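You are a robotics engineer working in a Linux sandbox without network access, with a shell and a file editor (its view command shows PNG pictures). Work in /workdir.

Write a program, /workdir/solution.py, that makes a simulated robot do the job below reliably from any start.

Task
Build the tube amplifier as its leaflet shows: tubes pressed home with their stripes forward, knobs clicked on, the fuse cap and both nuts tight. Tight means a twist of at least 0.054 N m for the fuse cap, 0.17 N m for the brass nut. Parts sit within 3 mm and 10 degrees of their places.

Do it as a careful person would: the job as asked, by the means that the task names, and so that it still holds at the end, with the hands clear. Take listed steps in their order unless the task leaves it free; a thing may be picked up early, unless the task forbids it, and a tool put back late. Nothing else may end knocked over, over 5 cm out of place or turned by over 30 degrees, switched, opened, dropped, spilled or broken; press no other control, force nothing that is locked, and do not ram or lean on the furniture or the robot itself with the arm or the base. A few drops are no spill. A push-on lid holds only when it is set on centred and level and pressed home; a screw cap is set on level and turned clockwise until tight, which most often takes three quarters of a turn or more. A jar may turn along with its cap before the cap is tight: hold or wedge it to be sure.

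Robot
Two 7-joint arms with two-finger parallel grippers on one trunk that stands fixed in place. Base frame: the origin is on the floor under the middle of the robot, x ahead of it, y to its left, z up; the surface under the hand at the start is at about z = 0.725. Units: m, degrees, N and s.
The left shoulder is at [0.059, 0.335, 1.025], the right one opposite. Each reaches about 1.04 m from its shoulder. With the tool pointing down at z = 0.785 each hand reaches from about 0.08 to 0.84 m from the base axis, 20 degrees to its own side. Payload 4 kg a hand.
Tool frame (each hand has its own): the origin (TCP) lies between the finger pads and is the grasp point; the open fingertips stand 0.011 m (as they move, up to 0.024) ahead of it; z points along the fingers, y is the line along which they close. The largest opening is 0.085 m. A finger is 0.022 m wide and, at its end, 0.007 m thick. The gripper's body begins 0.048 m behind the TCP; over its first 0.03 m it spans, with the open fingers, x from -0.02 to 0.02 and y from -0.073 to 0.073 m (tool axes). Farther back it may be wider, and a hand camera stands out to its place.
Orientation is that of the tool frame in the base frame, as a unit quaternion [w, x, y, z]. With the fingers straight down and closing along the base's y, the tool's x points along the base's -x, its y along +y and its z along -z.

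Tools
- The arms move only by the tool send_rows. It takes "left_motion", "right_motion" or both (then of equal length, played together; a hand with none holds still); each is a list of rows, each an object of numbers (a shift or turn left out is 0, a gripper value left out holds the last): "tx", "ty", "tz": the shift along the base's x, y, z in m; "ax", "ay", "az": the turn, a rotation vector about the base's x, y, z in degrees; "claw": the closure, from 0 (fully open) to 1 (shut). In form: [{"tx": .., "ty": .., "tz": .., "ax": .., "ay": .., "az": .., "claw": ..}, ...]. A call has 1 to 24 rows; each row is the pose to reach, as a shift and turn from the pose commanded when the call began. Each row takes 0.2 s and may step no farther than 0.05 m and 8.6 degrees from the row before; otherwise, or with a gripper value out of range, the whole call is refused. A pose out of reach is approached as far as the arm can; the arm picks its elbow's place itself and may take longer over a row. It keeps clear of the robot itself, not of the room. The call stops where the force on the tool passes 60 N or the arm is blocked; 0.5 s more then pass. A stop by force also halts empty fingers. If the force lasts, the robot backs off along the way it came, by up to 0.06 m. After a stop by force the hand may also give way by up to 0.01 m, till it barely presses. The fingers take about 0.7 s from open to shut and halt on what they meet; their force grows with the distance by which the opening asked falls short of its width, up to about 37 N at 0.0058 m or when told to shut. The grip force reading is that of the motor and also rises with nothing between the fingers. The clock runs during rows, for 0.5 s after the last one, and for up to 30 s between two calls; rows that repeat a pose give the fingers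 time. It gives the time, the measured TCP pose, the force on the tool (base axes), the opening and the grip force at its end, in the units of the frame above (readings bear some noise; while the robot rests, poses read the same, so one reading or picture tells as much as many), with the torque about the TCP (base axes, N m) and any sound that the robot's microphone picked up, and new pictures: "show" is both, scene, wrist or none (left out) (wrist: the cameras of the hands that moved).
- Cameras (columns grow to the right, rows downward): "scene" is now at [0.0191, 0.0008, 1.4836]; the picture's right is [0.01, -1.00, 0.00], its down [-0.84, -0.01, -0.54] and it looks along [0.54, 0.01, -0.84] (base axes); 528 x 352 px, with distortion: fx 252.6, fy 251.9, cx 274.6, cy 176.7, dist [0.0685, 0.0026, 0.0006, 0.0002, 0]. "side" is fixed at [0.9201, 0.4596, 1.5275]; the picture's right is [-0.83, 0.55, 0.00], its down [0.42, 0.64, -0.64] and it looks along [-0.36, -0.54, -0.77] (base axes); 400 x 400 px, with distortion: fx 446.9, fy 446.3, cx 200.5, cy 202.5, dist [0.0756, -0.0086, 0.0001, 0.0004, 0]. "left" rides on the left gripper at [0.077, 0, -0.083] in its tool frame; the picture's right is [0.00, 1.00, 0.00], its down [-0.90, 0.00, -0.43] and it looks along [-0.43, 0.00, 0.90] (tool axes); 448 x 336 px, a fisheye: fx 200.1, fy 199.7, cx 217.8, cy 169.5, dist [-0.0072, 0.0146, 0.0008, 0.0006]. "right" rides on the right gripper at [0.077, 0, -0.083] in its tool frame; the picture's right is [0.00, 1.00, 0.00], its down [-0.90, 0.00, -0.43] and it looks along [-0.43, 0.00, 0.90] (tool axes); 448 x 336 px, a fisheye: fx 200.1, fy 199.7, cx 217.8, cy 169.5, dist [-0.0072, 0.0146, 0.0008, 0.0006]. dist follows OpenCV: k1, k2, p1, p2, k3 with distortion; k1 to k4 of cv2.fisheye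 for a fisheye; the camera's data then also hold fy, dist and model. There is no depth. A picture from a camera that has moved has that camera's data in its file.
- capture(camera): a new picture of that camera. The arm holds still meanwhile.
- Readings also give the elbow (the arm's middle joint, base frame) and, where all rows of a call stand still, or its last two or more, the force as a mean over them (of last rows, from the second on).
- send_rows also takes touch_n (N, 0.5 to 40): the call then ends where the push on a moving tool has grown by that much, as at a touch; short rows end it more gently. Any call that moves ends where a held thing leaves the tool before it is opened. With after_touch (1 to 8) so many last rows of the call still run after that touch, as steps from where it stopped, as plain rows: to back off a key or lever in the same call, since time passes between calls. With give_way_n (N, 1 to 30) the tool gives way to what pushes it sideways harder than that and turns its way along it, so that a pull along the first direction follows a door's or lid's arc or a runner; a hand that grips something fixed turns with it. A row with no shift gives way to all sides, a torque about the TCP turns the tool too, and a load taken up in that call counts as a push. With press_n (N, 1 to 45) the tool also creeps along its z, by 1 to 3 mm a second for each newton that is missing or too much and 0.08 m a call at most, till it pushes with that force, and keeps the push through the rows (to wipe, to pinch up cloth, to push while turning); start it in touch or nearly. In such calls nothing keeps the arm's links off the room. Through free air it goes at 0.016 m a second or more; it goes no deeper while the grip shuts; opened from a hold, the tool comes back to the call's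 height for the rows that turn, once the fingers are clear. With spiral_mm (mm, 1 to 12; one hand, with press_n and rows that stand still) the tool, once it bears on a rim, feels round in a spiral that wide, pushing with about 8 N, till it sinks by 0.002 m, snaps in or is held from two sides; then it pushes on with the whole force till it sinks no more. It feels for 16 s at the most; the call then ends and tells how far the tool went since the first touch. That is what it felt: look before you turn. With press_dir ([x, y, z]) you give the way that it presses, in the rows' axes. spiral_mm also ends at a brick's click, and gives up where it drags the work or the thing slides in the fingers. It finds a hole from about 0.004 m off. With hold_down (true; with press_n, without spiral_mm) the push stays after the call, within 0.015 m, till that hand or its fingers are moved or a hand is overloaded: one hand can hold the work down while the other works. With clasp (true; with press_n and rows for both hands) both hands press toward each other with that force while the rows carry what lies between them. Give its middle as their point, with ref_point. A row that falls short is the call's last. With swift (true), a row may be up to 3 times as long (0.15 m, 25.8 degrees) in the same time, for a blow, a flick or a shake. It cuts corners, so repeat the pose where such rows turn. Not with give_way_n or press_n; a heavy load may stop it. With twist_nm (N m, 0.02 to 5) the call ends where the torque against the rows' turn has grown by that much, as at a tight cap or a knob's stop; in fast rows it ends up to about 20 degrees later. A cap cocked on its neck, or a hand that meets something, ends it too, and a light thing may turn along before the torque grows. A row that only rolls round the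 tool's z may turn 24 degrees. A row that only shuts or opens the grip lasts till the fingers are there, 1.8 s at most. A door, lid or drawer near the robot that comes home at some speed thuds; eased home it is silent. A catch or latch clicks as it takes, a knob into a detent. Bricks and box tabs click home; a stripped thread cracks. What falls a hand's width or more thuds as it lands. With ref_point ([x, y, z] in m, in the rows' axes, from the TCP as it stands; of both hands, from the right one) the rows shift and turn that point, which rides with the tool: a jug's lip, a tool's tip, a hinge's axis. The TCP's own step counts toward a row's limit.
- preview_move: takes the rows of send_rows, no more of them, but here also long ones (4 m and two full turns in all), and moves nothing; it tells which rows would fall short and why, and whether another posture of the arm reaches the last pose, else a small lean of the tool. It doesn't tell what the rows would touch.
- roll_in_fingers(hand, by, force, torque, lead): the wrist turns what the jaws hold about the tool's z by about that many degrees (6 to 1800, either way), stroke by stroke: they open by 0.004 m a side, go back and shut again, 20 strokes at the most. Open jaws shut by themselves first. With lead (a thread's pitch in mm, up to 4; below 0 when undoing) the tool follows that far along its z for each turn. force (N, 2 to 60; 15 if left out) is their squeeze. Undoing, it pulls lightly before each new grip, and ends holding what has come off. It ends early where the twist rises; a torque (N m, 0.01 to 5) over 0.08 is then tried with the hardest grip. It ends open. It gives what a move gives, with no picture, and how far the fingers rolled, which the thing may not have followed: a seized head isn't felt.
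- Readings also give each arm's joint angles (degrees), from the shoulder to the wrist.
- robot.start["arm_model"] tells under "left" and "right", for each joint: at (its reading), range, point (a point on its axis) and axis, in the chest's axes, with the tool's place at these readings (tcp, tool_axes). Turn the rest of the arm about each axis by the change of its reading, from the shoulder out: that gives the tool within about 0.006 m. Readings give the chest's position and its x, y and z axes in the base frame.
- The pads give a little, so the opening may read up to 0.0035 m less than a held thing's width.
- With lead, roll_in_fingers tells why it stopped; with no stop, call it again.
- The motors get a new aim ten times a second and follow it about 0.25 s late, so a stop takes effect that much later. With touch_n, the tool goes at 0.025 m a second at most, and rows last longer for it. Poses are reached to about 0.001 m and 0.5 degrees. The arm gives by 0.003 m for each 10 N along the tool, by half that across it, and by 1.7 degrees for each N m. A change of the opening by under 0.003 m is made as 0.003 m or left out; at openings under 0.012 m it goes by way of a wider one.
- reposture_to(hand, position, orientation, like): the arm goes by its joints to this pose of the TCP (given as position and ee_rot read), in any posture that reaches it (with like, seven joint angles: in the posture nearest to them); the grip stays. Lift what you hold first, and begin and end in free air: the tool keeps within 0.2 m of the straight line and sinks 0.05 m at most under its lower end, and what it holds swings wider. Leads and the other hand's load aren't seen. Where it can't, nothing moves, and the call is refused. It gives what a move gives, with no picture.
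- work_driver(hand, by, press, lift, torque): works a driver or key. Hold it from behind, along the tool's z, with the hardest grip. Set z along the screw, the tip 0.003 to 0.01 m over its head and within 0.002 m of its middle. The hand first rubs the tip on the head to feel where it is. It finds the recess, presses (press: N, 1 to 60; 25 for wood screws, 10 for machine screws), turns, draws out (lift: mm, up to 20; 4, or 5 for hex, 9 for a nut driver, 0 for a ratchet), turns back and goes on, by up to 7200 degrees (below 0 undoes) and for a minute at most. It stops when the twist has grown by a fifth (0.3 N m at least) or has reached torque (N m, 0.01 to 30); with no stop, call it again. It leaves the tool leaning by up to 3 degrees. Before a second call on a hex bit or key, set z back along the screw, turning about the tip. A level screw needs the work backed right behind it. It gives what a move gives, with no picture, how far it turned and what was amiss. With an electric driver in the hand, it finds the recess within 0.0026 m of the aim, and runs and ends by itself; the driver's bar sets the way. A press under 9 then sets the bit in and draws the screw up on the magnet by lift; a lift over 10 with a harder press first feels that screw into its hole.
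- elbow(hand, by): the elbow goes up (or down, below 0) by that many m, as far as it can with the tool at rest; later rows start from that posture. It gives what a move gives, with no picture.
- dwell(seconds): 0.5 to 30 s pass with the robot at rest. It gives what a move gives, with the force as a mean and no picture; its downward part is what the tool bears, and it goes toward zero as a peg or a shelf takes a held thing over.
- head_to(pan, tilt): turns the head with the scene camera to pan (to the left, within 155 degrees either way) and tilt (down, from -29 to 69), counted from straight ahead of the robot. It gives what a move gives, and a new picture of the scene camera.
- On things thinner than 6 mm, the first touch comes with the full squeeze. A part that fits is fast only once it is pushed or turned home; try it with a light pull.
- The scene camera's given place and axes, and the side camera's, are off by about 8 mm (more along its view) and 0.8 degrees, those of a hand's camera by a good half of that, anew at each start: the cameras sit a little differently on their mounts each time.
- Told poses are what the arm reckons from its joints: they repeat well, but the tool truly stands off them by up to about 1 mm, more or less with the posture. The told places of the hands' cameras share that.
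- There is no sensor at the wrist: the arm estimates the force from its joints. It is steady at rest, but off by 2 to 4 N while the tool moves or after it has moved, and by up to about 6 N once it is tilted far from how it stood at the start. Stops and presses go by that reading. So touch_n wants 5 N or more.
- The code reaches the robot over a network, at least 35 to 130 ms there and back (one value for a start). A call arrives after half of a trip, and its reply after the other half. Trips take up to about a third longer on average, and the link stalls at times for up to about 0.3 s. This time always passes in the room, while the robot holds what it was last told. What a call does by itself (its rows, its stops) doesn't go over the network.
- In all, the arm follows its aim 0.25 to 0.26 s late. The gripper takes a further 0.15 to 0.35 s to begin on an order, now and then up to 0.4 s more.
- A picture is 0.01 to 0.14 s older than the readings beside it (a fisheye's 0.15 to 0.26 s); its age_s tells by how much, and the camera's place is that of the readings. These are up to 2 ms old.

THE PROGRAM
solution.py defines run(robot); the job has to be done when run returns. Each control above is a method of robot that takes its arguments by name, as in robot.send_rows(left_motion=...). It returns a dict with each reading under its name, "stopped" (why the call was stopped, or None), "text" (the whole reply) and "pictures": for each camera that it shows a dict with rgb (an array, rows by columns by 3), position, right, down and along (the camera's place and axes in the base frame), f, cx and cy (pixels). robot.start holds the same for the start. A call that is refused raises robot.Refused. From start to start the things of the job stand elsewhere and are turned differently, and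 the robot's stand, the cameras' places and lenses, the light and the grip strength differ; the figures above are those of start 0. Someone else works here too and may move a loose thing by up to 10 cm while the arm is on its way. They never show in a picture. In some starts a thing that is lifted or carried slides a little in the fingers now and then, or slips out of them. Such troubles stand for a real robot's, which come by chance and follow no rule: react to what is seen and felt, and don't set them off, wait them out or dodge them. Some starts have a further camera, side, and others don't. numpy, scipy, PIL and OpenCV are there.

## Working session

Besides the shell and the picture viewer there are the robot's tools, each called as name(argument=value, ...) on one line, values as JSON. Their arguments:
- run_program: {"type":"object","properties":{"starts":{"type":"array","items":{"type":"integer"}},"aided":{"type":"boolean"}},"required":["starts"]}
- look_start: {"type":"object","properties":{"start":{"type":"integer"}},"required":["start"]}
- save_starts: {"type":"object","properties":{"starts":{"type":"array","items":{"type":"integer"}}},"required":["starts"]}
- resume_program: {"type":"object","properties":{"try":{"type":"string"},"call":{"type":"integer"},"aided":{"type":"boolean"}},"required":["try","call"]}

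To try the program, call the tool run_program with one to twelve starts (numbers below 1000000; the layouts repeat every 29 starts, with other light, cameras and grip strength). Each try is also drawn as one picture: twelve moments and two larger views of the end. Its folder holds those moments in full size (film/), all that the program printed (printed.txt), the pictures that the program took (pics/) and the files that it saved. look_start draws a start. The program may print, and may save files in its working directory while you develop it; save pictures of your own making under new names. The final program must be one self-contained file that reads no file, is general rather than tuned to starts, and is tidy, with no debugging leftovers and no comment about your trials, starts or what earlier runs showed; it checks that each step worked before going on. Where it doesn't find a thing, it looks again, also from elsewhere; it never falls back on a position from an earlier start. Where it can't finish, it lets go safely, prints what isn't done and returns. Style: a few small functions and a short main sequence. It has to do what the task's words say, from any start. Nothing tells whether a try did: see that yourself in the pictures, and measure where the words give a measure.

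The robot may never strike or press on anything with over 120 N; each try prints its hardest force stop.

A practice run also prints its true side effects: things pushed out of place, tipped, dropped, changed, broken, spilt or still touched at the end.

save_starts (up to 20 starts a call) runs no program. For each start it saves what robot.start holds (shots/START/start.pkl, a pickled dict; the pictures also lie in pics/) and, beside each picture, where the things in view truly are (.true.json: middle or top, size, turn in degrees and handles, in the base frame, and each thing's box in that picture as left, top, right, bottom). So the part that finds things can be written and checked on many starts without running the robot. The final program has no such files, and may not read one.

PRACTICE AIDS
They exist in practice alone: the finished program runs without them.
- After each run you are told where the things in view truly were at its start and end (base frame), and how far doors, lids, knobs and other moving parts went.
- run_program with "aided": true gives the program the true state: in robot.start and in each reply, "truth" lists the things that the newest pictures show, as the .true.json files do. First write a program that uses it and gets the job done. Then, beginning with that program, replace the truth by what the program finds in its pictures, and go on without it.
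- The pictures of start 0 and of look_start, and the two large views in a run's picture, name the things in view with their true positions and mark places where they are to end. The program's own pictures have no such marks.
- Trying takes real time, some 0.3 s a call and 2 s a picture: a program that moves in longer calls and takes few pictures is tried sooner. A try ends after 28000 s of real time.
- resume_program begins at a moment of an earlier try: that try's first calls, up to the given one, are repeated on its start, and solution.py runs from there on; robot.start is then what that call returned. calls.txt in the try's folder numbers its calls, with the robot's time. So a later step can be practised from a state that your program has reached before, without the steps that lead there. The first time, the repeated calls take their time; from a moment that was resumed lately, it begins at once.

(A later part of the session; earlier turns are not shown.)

```bash
cd /workdir; ls; wc -l src/*
```

```text
ba0.pkl
cal.pkl
cal.py
dev.py
fake.py
fits.pkl
m1.py
m10.py
m11.py
m12.py
m13.py
m2.py
m3.py
m4.py
m5.py
m6.py
m7.py
m8.py
m9.py
mont.py
mosaic.pkl
pics
runs
shots
solution.py
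src
start0
truth.py
up.py
v
   56 src/a_core.py
   54 src/b_view.py
  152 src/c_arm.py
  119 src/d_chassis.py
  129 src/e_space.py
  257 src/f_parts.py
   53 src/x_collect.py
   29 src/x_explore.py
   99 src/x_mech.py
  948 total
```

```bash
cd /workdir; cat src/a_core.py src/b_view.py src/c_arm.py
```

```text
import cv2
import numpy as np
from scipy import ndimage, optimize
from scipy.spatial.transform import Rotation

X, Y, UP = np.eye(3)


def unit(v):
    v = np.asarray(v, float)
    return v / (np.linalg.norm(v, axis=-1, keepdims=True) + 1e-12)


def cross(a, b):
    return np.array([a[1] * b[2] - a[2] * b[1], a[2] * b[0] - a[0] * b[2], a[0] * b[1] - a[1] * b[0]])


def rotmat(w):
    return cv2.Rodrigues(np.asarray(w, float))[0]


def rotvec(R):
    return Rotation.from_matrix(R).as_rotvec()


def turn(axis, degrees):
    return rotmat(unit(axis) * np.radians(degrees))


def angle_between(a, b):
    return np.degrees(np.arccos(np.clip(unit(a) @ unit(b), -1, 1)))


def angle_about(axis, a, b):
    """The turn about the axis that takes a to b, in degrees."""
    return np.degrees(np.arctan2(cross(a, b) @ axis, a @ b - (a @ axis) * (b @ axis)))


def wrap(degrees):
    return (degrees + 180) % 360 - 180


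def heading(degrees):
    return np.array([np.cos(np.radians(degrees)), np.sin(np.radians(degrees)), 0.0])


def frame(z, x):
    """Axes (as columns) with the given z and an x as near to the given one as can be."""
    z = unit(z)
    x = unit(x - z * (x @ z))
    return np.c_[x, cross(z, x), z]


def down(azimuth, tilt=0.0):
    """Tool axes with the fingers down and the camera towards the azimuth; a tilt raises the camera."""
    return frame(-UP, heading(azimuth)) @ turn(Y, tilt)


class View:
    """A picture and its camera. mount (turn, shift in the camera's axes) corrects the told pose."""

    def __init__(self, picture, mount):
        self.rgb = picture['rgb'].astype(np.float32)
        self.told_at = np.array(picture['position'], float)
        self.told_axes = frame(picture['along'], np.array(picture['right'], float))
        self.focal = np.array([picture['f'], picture['fy']])
        self.centre = np.array([picture['cx'], picture['cy']])
        self.dist = np.array(picture['dist'], float)
        self.fisheye = picture['model'] == 'fisheye'
        self.mount = mount

    def pose(self, mount=None):
        mount = self.mount if mount is None else mount
        return self.told_at + self.told_axes @ mount[3:], self.told_axes @ rotmat(mount[:3])

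    def project(self, points, mount=None):
        at, axes, k, focal, centre = (v.astype(points.dtype) for v in (*self.pose(mount), self.dist, self.focal, self.centre))
        c = (points - at) @ axes
        if self.fisheye:
            radius = np.hypot(c[..., 0], c[..., 1]) + 1e-9
            angle = np.arctan2(radius, c[..., 2])
            s = angle * angle
            scale = angle * (1 + s * (k[0] + s * (k[1] + s * (k[2] + s * k[3])))) / radius
        else:
            depth = np.maximum(c[..., 2], 1e-3)
            s = (c[..., 0] ** 2 + c[..., 1] ** 2) / depth ** 2
            scale = (1 + s * (k[0] + s * k[1])) / depth
        return c[..., :2] * scale[..., None] * focal + centre

    def rays(self, pixels):
        flat, k = (np.asarray(pixels, float) - self.centre) / self.focal, self.dist
        seen = np.linalg.norm(flat, axis=-1) + 1e-9
        true = seen
        for _ in range(5):
            s = true * true
            true = seen / (1 + s * (k[0] + s * (k[1] + self.fisheye * s * (k[2] + s * k[3]))))
        angle = true if self.fisheye else np.arctan(true)
        local = np.concatenate([flat * (np.sin(angle) / seen)[..., None], np.cos(angle)[..., None]], -1)
        return local @ self.pose()[1].T

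    def sample(self, points, image=None):
        """The picture's colours at a grid of points."""
        uv = self.project(points).astype(np.float32)
        return cv2.remap(self.rgb if image is None else image, uv[..., 0], uv[..., 1], cv2.INTER_LINEAR)

    def shows(self, points):
        """Whether points lie well inside the picture."""
        uv = self.project(points)
        inside = (uv > 4).all(-1) & (uv < np.array(self.rgb.shape[1::-1]) - 5).all(-1)
        return inside & ((np.linalg.norm(uv - self.centre, axis=-1) < 205) | (not self.fisheye))


UPPER_ARM, FOREARM, HAND = 0.4208, 0.3143, 0.3095
CAMERA_AT, CAMERA_ALONG = np.array([0.0778, 0, -0.0825]), unit([-0.431, 0, 0.902])
MAX_OPENING = 0.085


class Trouble(Exception):
    """A step did not work."""


def tip_ahead(opening):
    """How far the fingertips stand ahead of the TCP."""
    return np.sqrt(0.0572 ** 2 - (opening / 2 - 0.0052) ** 2) - 0.0327


class Arm:
    """One arm with its gripper and camera. aim is the pose last commanded."""

    def __init__(self, cell, name):
        self.cell, self.robot, self.name = cell, cell.robot, name
        self.side = 1 if name == 'left' else -1
        self.shoulder = np.array([0.059, 0.335 * self.side, 1.025])
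        self.model = self.robot.start['arm_model'][name]
        self.mount = np.zeros(6)
        self.load = np.zeros((0, 4))
        self.aim = self.at, self.axes

    def reading(self, key):
        return np.array(self.cell.reply[f'{self.name}_{key}'], float)

    @property
    def at(self):
        return self.reading('position')

    @property
    def axes(self):
        return Rotation.from_quat(np.roll(self.reading('ee_rot'), -1)).as_matrix()

    @property
    def opening(self):
        return float(self.reading('width'))

    def forward(self, joints):
        """The tool's pose at these joint angles, and each joint's point and axis."""
        R, shift, pivots, axes = np.eye(3), np.array(self.robot.start['chest position']), [], []
        for point, axis, angle in zip(self.model['point'], self.model['axis'], joints - self.model['at']):
            pivots.append(R @ point + shift)
            axes.append(R @ axis)
            R = R @ rotmat(np.multiply(axis, np.radians(angle)))
            shift = pivots[-1] - R @ point
        x, _, z = np.array(self.model['tool_axes'])
        return R @ self.model['tcp'] + shift, R @ frame(z, x), np.array(pivots), np.array(axes)

    def elbow_drift(self, joints):
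        """How far the elbow stands to the side of its highest place."""
        pivots = self.forward(joints)[2]
        return abs((pivots[3] - self.shoulder) @ unit(cross(UP, pivots[5] - self.shoulder)))

    def rows_before_drift(self, poses):
        """Through how many of the poses the joints, moving as little as they can, keep the elbow high."""
        joints = self.reading('joint angles')
        for count, (at, axes) in enumerate(poses):
            for _ in range(3):
                tool_at, tool_axes, pivots, hinges = self.forward(joints)
                error = np.r_[at - tool_at, 0.3 * cv2.Rodrigues(axes @ tool_axes.T)[0].ravel()]
                J = np.r_[np.cross(hinges, tool_at - pivots).T, 0.3 * hinges.T]
                joints = joints + np.degrees(J.T @ np.linalg.solve(J @ J.T + 2e-4 * np.eye(6), error))
            if self.elbow_drift(joints) > 0.11 or pivots[3, 1] < self.cell.wall + 0.11:
                return count
        return len(poses)

    def joints_for(self, at, axes):
        """Joint angles with the elbow up, and the distance from shoulder to wrist."""
        reach = at - HAND * axes[:, 2] - self.shoulder
        span = np.linalg.norm(reach)
        across = unit([-reach[1], reach[0], 0])
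        fold = np.arccos(np.clip((span ** 2 - UPPER_ARM ** 2 - FOREARM ** 2) / (2 * UPPER_ARM * FOREARM), -1, 1))
        lean = np.arccos(reach[2] / span) - np.arctan2(FOREARM * np.sin(fold), UPPER_ARM + FOREARM * np.cos(fold))
        forearm = rotmat(across * (lean + fold))[:, 2]
        hinge = unit(cross(forearm, axes[:, 2]))
        return np.array([-self.side * np.degrees(np.arctan2(reach[1], reach[0])), np.degrees(lean), 0, np.degrees(fold),
                         self.side * angle_about(forearm, across, hinge), angle_between(forearm, axes[:, 2]),
                         self.side * angle_about(axes[:, 2], hinge, -axes[:, 1])]), span

    def strain(self, at, axes):
        """0 for an easy pose, growing towards the arm's limits, and infinite beyond them."""
        joints, span = self.joints_for(at, axes)
        wrist = at - HAND * axes[:, 2]
        used = np.array([(span - 0.67) / 0.058, (joints[3] - 120) / 20, (abs(joints[4]) - 120) / 40,
                         (joints[5] - 100) / 13, (30 - joints[5]) / 20, (abs(joints[6]) - 125) / 40,
                         (self.cell.wall + 0.14 - wrist[1]) / 0.05, (-0.12 - self.side * wrist[1]) / 0.18])
        return np.inf if used.max() > 1 else float(np.sum(np.maximum(used, 0) ** 2))

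    def send(self, poses, **options):
        """Play poses (at, axes) as rows; tell why the call stopped, if it did."""
        claw = {'claw': options.pop('claw')} if 'claw' in options else {}
        at, axes = self.aim
        rows = [dict(zip(('tx', 'ty', 'tz', 'ax', 'ay', 'az'),
                         map(float, np.r_[p - at, np.degrees(rotvec(R @ axes.T))])), **claw) for p, R in poses]
        self.cell.reply = self.robot.send_rows(**{self.name + '_motion': rows}, **options)
        stopped = self.cell.reply['stopped']
        self.aim = (self.at, self.axes) if stopped or 'press_n' in options else poses[-1]
        return stopped

    def path(self, start, goal, step=0.045, turn_step=8.2):
        """Poses along a straight line; the wrist rolls the way that keeps it within its range."""
        (at0, axes0), (at, axes) = start, goal
        lean = unit(cross(axes0[:, 2], axes[:, 2])) * np.radians(angle_between(axes0[:, 2], axes[:, 2]))
        spin = angle_about(axes[:, 2], rotmat(lean) @ axes0[:, 0], axes[:, 0])

        def pose(s):
            return at0 + s * (at - at0), rotmat(s * lean) @ axes0 @ turn(UP, s * spin)

        if abs(spin) > 20:
            rolls = [self.side * self.joints_for(*pose(s))[0][6] for s in np.linspace(0, 1, 7)]
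            spin += rolls[-1] - np.unwrap(rolls, period=360)[-1]
        turned = np.hypot(np.degrees(np.linalg.norm(lean)), spin)
        count = int(np.ceil(max(np.linalg.norm(at - at0) / step, turned / turn_step, 1)))
        return [pose((i + 1) / count) for i in range(count)]

    def play(self, poses, chunk=21, **options):
        for first in range(0, len(poses), chunk):
            stopped = self.send(poses[first:first + chunk], **options)
            if stopped:
                return stopped

    def line(self, at, axes=None, step=0.045, **options):
        return self.play(self.path(self.aim, (at, self.aim[1] if axes is None else axes), step), **options)

    def glide(self, stations):
        """Go through free air by way of the stations, and raise the elbow whenever it is about to drift aside."""
        poses = [pose for leg in zip([self.aim] + stations, stations) for pose in self.path(*leg)]
        while poses:
            count = self.rows_before_drift(poses[:21])
            if count < len(poses[:21]) and self.elbow_drift(self.reading('joint angles')) > 0.07:
                self.cell.reply = self.robot.elbow(hand=self.name, by=0.3)
                count = self.rows_before_drift(poses[:21])
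            stopped = self.send(poses[:max(count, 3)])
            if stopped:
                return stopped
            poses = poses[max(count, 3):]
        if np.linalg.norm(self.at - self.aim[0]) > 0.002:
            self.aim = self.at, self.aim[1]
            return self.line(*stations[-1])

    def set_opening(self, opening):
        self.send([self.aim], claw=float(np.clip(1 - opening / MAX_OPENING, 0, 1)))
        return self.opening

    def picture(self):
        return View(self.robot.capture(camera=self.name)['pictures'][self.name], self.mount)
```

```bash
cd /workdir; cat src/d_chassis.py src/e_space.py
```

```text
# The chassis's frame: origin on its top plate amid the sockets, x to the right, y to the back.
TABLE_Z, MAT_Z, DECK_Z = 0.725, 0.735, 0.7708
DECK_X, DECK_FRONT, DECK_BACK = 0.1292, -0.0695, 0.0795
SOCKETS = [np.array([x, 0, 0.014]) for x in (-0.064, -0.022, 0.022, 0.064)]
SHAFTS = [np.array([x, -0.047, 0]) for x in (-0.060, 0, 0.060)]
STUDS = [np.array([x, 0, 0.051]) for x in (-0.117, 0.117)]
FUSE_HOLDER = np.array([0.075, 0.055, 0.022])
TRANSFORMER = np.array([-0.030, 0.055, 0.034])

PIN_HOLES = np.array([0.0088 * heading(a) for a in np.arange(22.5, 360, 45)])
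DIAL_TICKS = np.array([0.0155 * heading(a) for a in np.arange(-45, 226, 27)])
SPOTS = ([(p, PIN_HOLES, 0.04) for p in SOCKETS] + [(p, DIAL_TICKS, 0.012) for p in SHAFTS]
         + [(np.array([p[0], -0.0218, 0]), np.zeros((1, 3)), 0.06) for p in SOCKETS])
EDGES = ([(np.array([s * DECK_X, y, -0.0006]), s * X) for s in (-1, 1) for y in np.r_[-0.06:-0.01:4j, 0.015:0.07:4j]]
         + [(np.array([x, DECK_FRONT, -0.001]), -Y) for x in (-0.12, -0.1, -0.08, -0.04, -0.02, 0.02, 0.04, 0.08, 0.1, 0.12)]
         + [(np.array([x, DECK_BACK, -0.0008]), Y) for x in np.r_[-0.12:-0.09:3j, 0.02:0.12:7j]])


def plane_grid(at, axes, half_x, half_y, cell):
    """Points of a plane; rows run along its y, columns along its x."""
    xs, ys = (np.arange(-round(h / cell), round(h / cell) + 1) * cell for h in (half_x, half_y))
    return at + xs[None, :, None] * axes[:, 0] + ys[:, None, None] * axes[:, 1]


def match_pattern(image, grid, pattern, half, yaws):
    """The best place and yaw of pattern(x, y) in a picture of a level grid, and its score."""
    cell = grid[0, 1, 0] - grid[0, 0, 0]
    best = (-np.inf,)
    for yaw in yaws:
        local = plane_grid(np.zeros(3), turn(UP, -yaw), half, half, cell)
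        template = pattern(local[..., 0], local[..., 1]).astype(np.float32)
        score = cv2.filter2D(image, -1, template / np.abs(template).sum(), borderType=cv2.BORDER_CONSTANT)
        if score.max() > best[0]:
            best = (score.max(), grid[np.unravel_index(score.argmax(), score.shape)], yaw)
    return best


def deck_pattern(x, y):
    """Light where the top plate is, dark just round it and at the transformer and the fuse holder."""
    outside = np.maximum(np.abs(x) - DECK_X, np.maximum(DECK_FRONT - y, y - DECK_BACK))
    dark = (((outside > 0) & (outside < 0.012)) | (np.hypot(x - FUSE_HOLDER[0], y - FUSE_HOLDER[1]) < 0.009)
            | ((np.abs(x - TRANSFORMER[0]) < 0.034) & (np.abs(y - TRANSFORMER[1]) < 0.02)))
    light = (outside < 0) & ~dark & ((outside > -0.02) | (y > 0.025))
    return light / light.sum() - dark / dark.sum()


def search_chassis(view, near, reach, yaws, cell):
    grid = plane_grid(np.r_[near[:2], DECK_Z], np.eye(3), reach + 0.17, reach + 0.17, cell)
    blue = view.sample(grid)[..., 2]
    _, at, yaw = match_pattern(np.minimum(blue / np.percentile(blue, 93), 1), grid, deck_pattern, 0.17, yaws)
    return at, turn(UP, yaw)


def find_spot(view, at, axes, dots, least, reach):
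    """The pixel where a group of dark dots best fits, near a point of the chassis."""
    cell, margin = 0.0003, np.abs(dots).max() + 0.004
    grid = plane_grid(at, axes, margin + reach, margin + reach, cell)
    patch = np.log(view.sample(grid)[..., 1] + 8)
    darkness = np.clip(cv2.GaussianBlur(patch, (0, 0), 7) - cv2.GaussianBlur(patch, (0, 0), 2), -3 * least, 5 * least)
    middle, n = len(grid) // 2, int(reach / cell)
    shifts = np.round(dots[:, :2] / cell).astype(int) + middle
    score = np.mean([darkness[v - n:v + n + 1, u - n:u + n + 1] for u, v in shifts], 0)
    v, u = np.unravel_index(score.argmax(), score.shape)
    if score.max() > least and 0 < min(u, v) and max(u, v) < 2 * n:
        weight = np.maximum(score - 0.8 * score.max(), 0) * (np.hypot(*np.ogrid[-v:2 * n + 1 - v, -u:2 * n + 1 - u]) < 4)
        v, u = (np.array(ndimage.center_of_mass(weight)) - n) * cell
        return view.project(at + axes @ [u, v, 0])


def find_edge(view, at, outward, along, reach):
    """The pixel where the light top plate ends, and the edge's normal in the picture."""
    grid = plane_grid(at, np.c_[outward, along], reach + 0.002, 0.004, 0.0002)
    profile = ((view.sample(grid)[..., 2] / 255) ** 2.2).mean(0)
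    drop = -ndimage.gaussian_filter1d(profile, 3, order=1)
    i = drop.argmax()
    if 9 < i < len(drop) - 10 and profile[i + 10] < 0.7 * profile[i - 10] and profile[i - 10] > 0.03:
        point = grid[len(grid) // 2, i]
        tangent = unit(view.project(point + 0.002 * along) - view.project(point))
        return view.project(point), np.array([-tangent[1], tangent[0]])


def chassis_marks(view, pose, reach):
    """Rows (point of the chassis, its pixel, the direction in which that pixel is known)."""
    at, axes = pose
    rows = []
    for point, dots, least in SPOTS:
        pixel = find_spot(view, at + axes @ point, axes, dots, least, reach) if view.shows(at + axes @ point) else None
        if pixel is not None:
            rows += [np.r_[point, pixel, direction] for direction in np.eye(2) * (1.5 if len(dots) > 1 else 1)]
    for point, outward in EDGES:
        if view.shows(at + axes @ point):
            found = find_edge(view, at + axes @ point, axes @ outward, axes @ cross(UP, outward), reach)
            rows += [np.r_[point, found[0], 0.6 * found[1]]] if found else []
    return np.reshape(rows, (-1, 7))


def fit_chassis(sightings, pose, spread, mounts=()):
    """The pose that fits the sightings (view, marks) best; the cameras' mounts that are given are fitted in place.
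    spread tells how far the pose may turn and shift. Also gives which marks agree."""
    def posed(x):
        return pose[0] + x[3:6], rotmat(x[:3]) @ pose[1]

    def misses(x):
        at, axes = posed(x)
        for i, mount in enumerate(mounts):
            mount[:] = x[6 + 6 * i:12 + 6 * i]
        return np.concatenate([np.sum((view.project(at + m[:, :3] @ axes.T) - m[:, 3:5]) * m[:, 5:], 1)
                               for view, m in sightings])

    scale = np.r_[spread, np.tile([0.01] * 3 + [0.005] * 3, len(mounts))]
    x = np.r_[np.zeros(6), np.ravel(mounts)]
    for tolerance in (3.0, 0.5):
        weights = 1 / np.sqrt(1 + (misses(x) / (4 * tolerance)) ** 2)
        for _ in range(4):
            x = optimize.least_squares(lambda x: np.r_[weights * misses(x), 0.4 * x / scale], x, x_scale=scale, method='lm').x
            weights = 1 / np.sqrt(1 + (misses(x) / tolerance) ** 2)
    return posed(x), np.abs(misses(x)) < 1.0


class Solid:
    """A box, or a cylinder about its z, by its middle, axes and half sizes."""

    def __init__(self, at, axes, half, cylinder=False):
        self.at, self.axes, self.half, self.cylinder = np.asarray(at, float), axes, np.asarray(half, float), cylinder

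    def moved(self, pose):
        return Solid(pose[0] + pose[1] @ self.at, pose[1] @ self.axes, self.half, self.cylinder)

    def distance(self, points):
        local = (points - self.at) @ self.axes
        if self.cylinder:
            beyond = np.stack([np.hypot(local[..., 0], local[..., 1]), np.abs(local[..., 2])], -1) - self.half[1:]
        else:
            beyond = np.abs(local) - self.half
        return np.linalg.norm(np.maximum(beyond, 0), axis=-1) + np.minimum(beyond.max(-1), 0)


def box(low, high):
    return Solid(np.add(low, high) / 2, np.eye(3), np.subtract(high, low) / 2)


def post(foot, radius, height):
    return Solid(np.asarray(foot) + UP * height / 2, np.eye(3), [radius, radius, abs(height) / 2], True)


def hand_balls(opening):
    """Balls (x, y, z, radius in the tool's frame) that fill the gripper, its camera and the wrist."""
    y, tip = opening / 2, tip_ahead(opening)
    half = [(x, y + 0.0035, tip - back, 0.0042) for x in (-0.0078, 0, 0.0078) for back in (0.0035, 0.011, 0.019, 0.027)]
    half += [(x, y + out, tip - back, 0.009) for x in (-0.007, 0.007)
             for out, back in ((0.007, 0.038), (0.012, 0.048), (0.023, 0.049))]
    half += [(x, out, z, 0.012) for x in (-0.009, 0.009)
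             for out, z in ((0.008, -0.060), (y / 2 + 0.018, tip - 0.062), (y / 2 + 0.040, tip - 0.066))]
    half += [(0, y / 4 + 0.047, -0.085, 0.017), (-0.05, 0.009, -0.074, 0.014), (-0.048, 0.008, -0.094, 0.015),
             (0.082, 0.013, -0.099, 0.02), (0.08, 0.032, -0.101, 0.018), (0.058, 0.02, -0.118, 0.024)]
    middle = [(0, 0, -0.094, 0.037), (0, 0, -0.12, 0.042), (0, 0, -0.16, 0.047), (0, 0, -0.21, 0.05),
              (0, 0, -0.26, 0.06), (0, 0, -HAND, 0.08)]
    return np.vstack([half, np.multiply(half, [1, -1, 1, 1]), middle])


def clearances(balls, poses, solids):
    """For each pose of the tool (rows) and each solid (columns), the least gap between the balls and the solid."""
    points = np.array([at + balls[:, :3] @ axes.T for at, axes in poses])
    low, high = points.min((0, 1)), points.max((0, 1))
    gaps = np.full((len(poses), len(solids)), 0.05)
    for i, solid in enumerate(solids):
        if np.linalg.norm(solid.at - np.clip(solid.at, low, high)) < np.linalg.norm(solid.half) + 0.1:
            gaps[:, i] = np.minimum(0.05, (solid.distance(points) - balls[:, 3]).min(1))
    return gaps


def chassis_solids():
    return ([box([-0.137, DECK_FRONT - 0.002, -0.035], [0.137, DECK_BACK, 0]),
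             box(TRANSFORMER - [0.034, 0.018, TRANSFORMER[2]], TRANSFORMER + [0.034, 0.018, 0]),
             post(FUSE_HOLDER, 0.007, -FUSE_HOLDER[2])]
            + [post(p, 0.018, -p[2]) for p in SOCKETS] + [post(p, 0.003, -p[2]) for p in STUDS]
            + [post(p, 0.003, 0.015) for p in SHAFTS])


# The mat's frame: origin under its middle on the floor, x away from the robot, y to the left.
MAT = box([-0.14, -0.27, TABLE_Z], [0.14, 0.27, MAT_Z])
RACK = box([-0.005, 0.150, MAT_Z], [0.130, 0.272, 0.751])
FUSE_STAND = post([0.105, -0.24, MAT_Z], 0.009, 0.012)
ROOM = [box([-1, -1, 0.5], [1, 1, TABLE_Z]), box([-1, -0.8, 0.5], [1, -0.58, 2]), box([0.24, -0.6, 1.15], [0.5, 0.6, 1.4]),
        Solid([0.26, 0, 0.845], turn(Y, 31), [0.025, 0.215, 0.16])]


def raised(arm, pose, height):
    """The pose lifted to a height, and drawn towards the shoulder as far as the arm needs."""
    at, axes = pose
    at = np.r_[at[:2], max(at[2], height)]
    while at[2] > pose[0][2] and arm.joints_for(at, axes)[1] > 0.722:
        at = at + 0.005 * unit((arm.shoulder - at) * [1, 1, 0])
    return at, axes


def travel(arm, at, axes):
    """Go to a pose by the lowest way that clears everything known."""
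    balls, solids = np.vstack([hand_balls(arm.opening), arm.load]), arm.cell.solids(arm)
    start, goal = arm.aim, (at, axes)
    ends = clearances(balls, [start, goal], solids) - 0.002
    best = (-np.inf, None)
    for height in (0, 0.82, 0.86, 0.90, 0.94, 0.98, 1.03, 1.08):
        stations = [raised(arm, pose, height) for pose in (start, goal) if pose[0][2] < height - 0.01] + [goal]
        poses = [pose for leg in zip([start] + stations, stations) for pose in arm.path(*leg, 0.015, 10)]
        away = np.linalg.norm(np.array([p for p, _ in poses])[:, None] - [start[0], at], axis=2)
        spare = (clearances(balls, poses, solids) - np.minimum((ends + 0.3 * away[..., None]).min(1), 0.025)).min()
        if spare > best[0] + 0.001:
            best = (spare, stations)
        if spare >= 0:
            break
    if arm.glide(best[1]) or np.linalg.norm(arm.at - at) > 0.006:
        raise Trouble(f'the {arm.name} hand did not get to {at.round(3)}: {arm.at} {arm.cell.reply["text"][:900]}')


def viewpoint(arm, target, distance, azimuth=None, slant=10.0, unlike=()):
    """A clear, easy pose whose camera shows the target from about this azimuth and slant, and not from those unlike."""
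    balls, solids = np.vstack([hand_balls(arm.opening), arm.load]), arm.cell.solids(arm)
    preferred = angle_about(UP, X, arm.aim[1][:, 0]) if azimuth is None else azimuth
    choices = []
    for turned in range(0, 360, 15):
        for lean in (-15, 0, 12, 25, 38):
            for farther in (0, 0.03, 0.07):
                axes = down(turned, 25.5 - lean)
                at = target - axes @ (CAMERA_AT + CAMERA_ALONG * (distance + farther))
                cost = (wrap(turned - preferred) / (90 if azimuth is None else 30)) ** 2 + ((lean - slant) / 14) ** 2
                cost += farther / 0.02 + sum(max(0, 32 - angle_between(axes @ CAMERA_ALONG, u)) / 4 for u in unlike)
                choices.append((cost, at, axes))
    best = (np.inf, None)
    for cost, at, axes in sorted(choices, key=lambda choice: choice[0]):
        if cost < best[0]:
            cost += 2 * arm.strain(at, axes)
            if cost < best[0] and clearances(balls, [(at, axes)], solids).min() > 0.015:
                best = (cost, (at, axes))
    if best[1] is None:
        raise Trouble(f'the {arm.name} camera cannot look at {target.round(3)}')
    return best[1]


def look(arm, target, distance, **wishes):
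    travel(arm, *viewpoint(arm, target, distance, **wishes))
    return arm.picture()


def park(arm):
    travel(arm, np.array([0.36, 0.33 * arm.side, 0.99]), down(-60 * arm.side))
```

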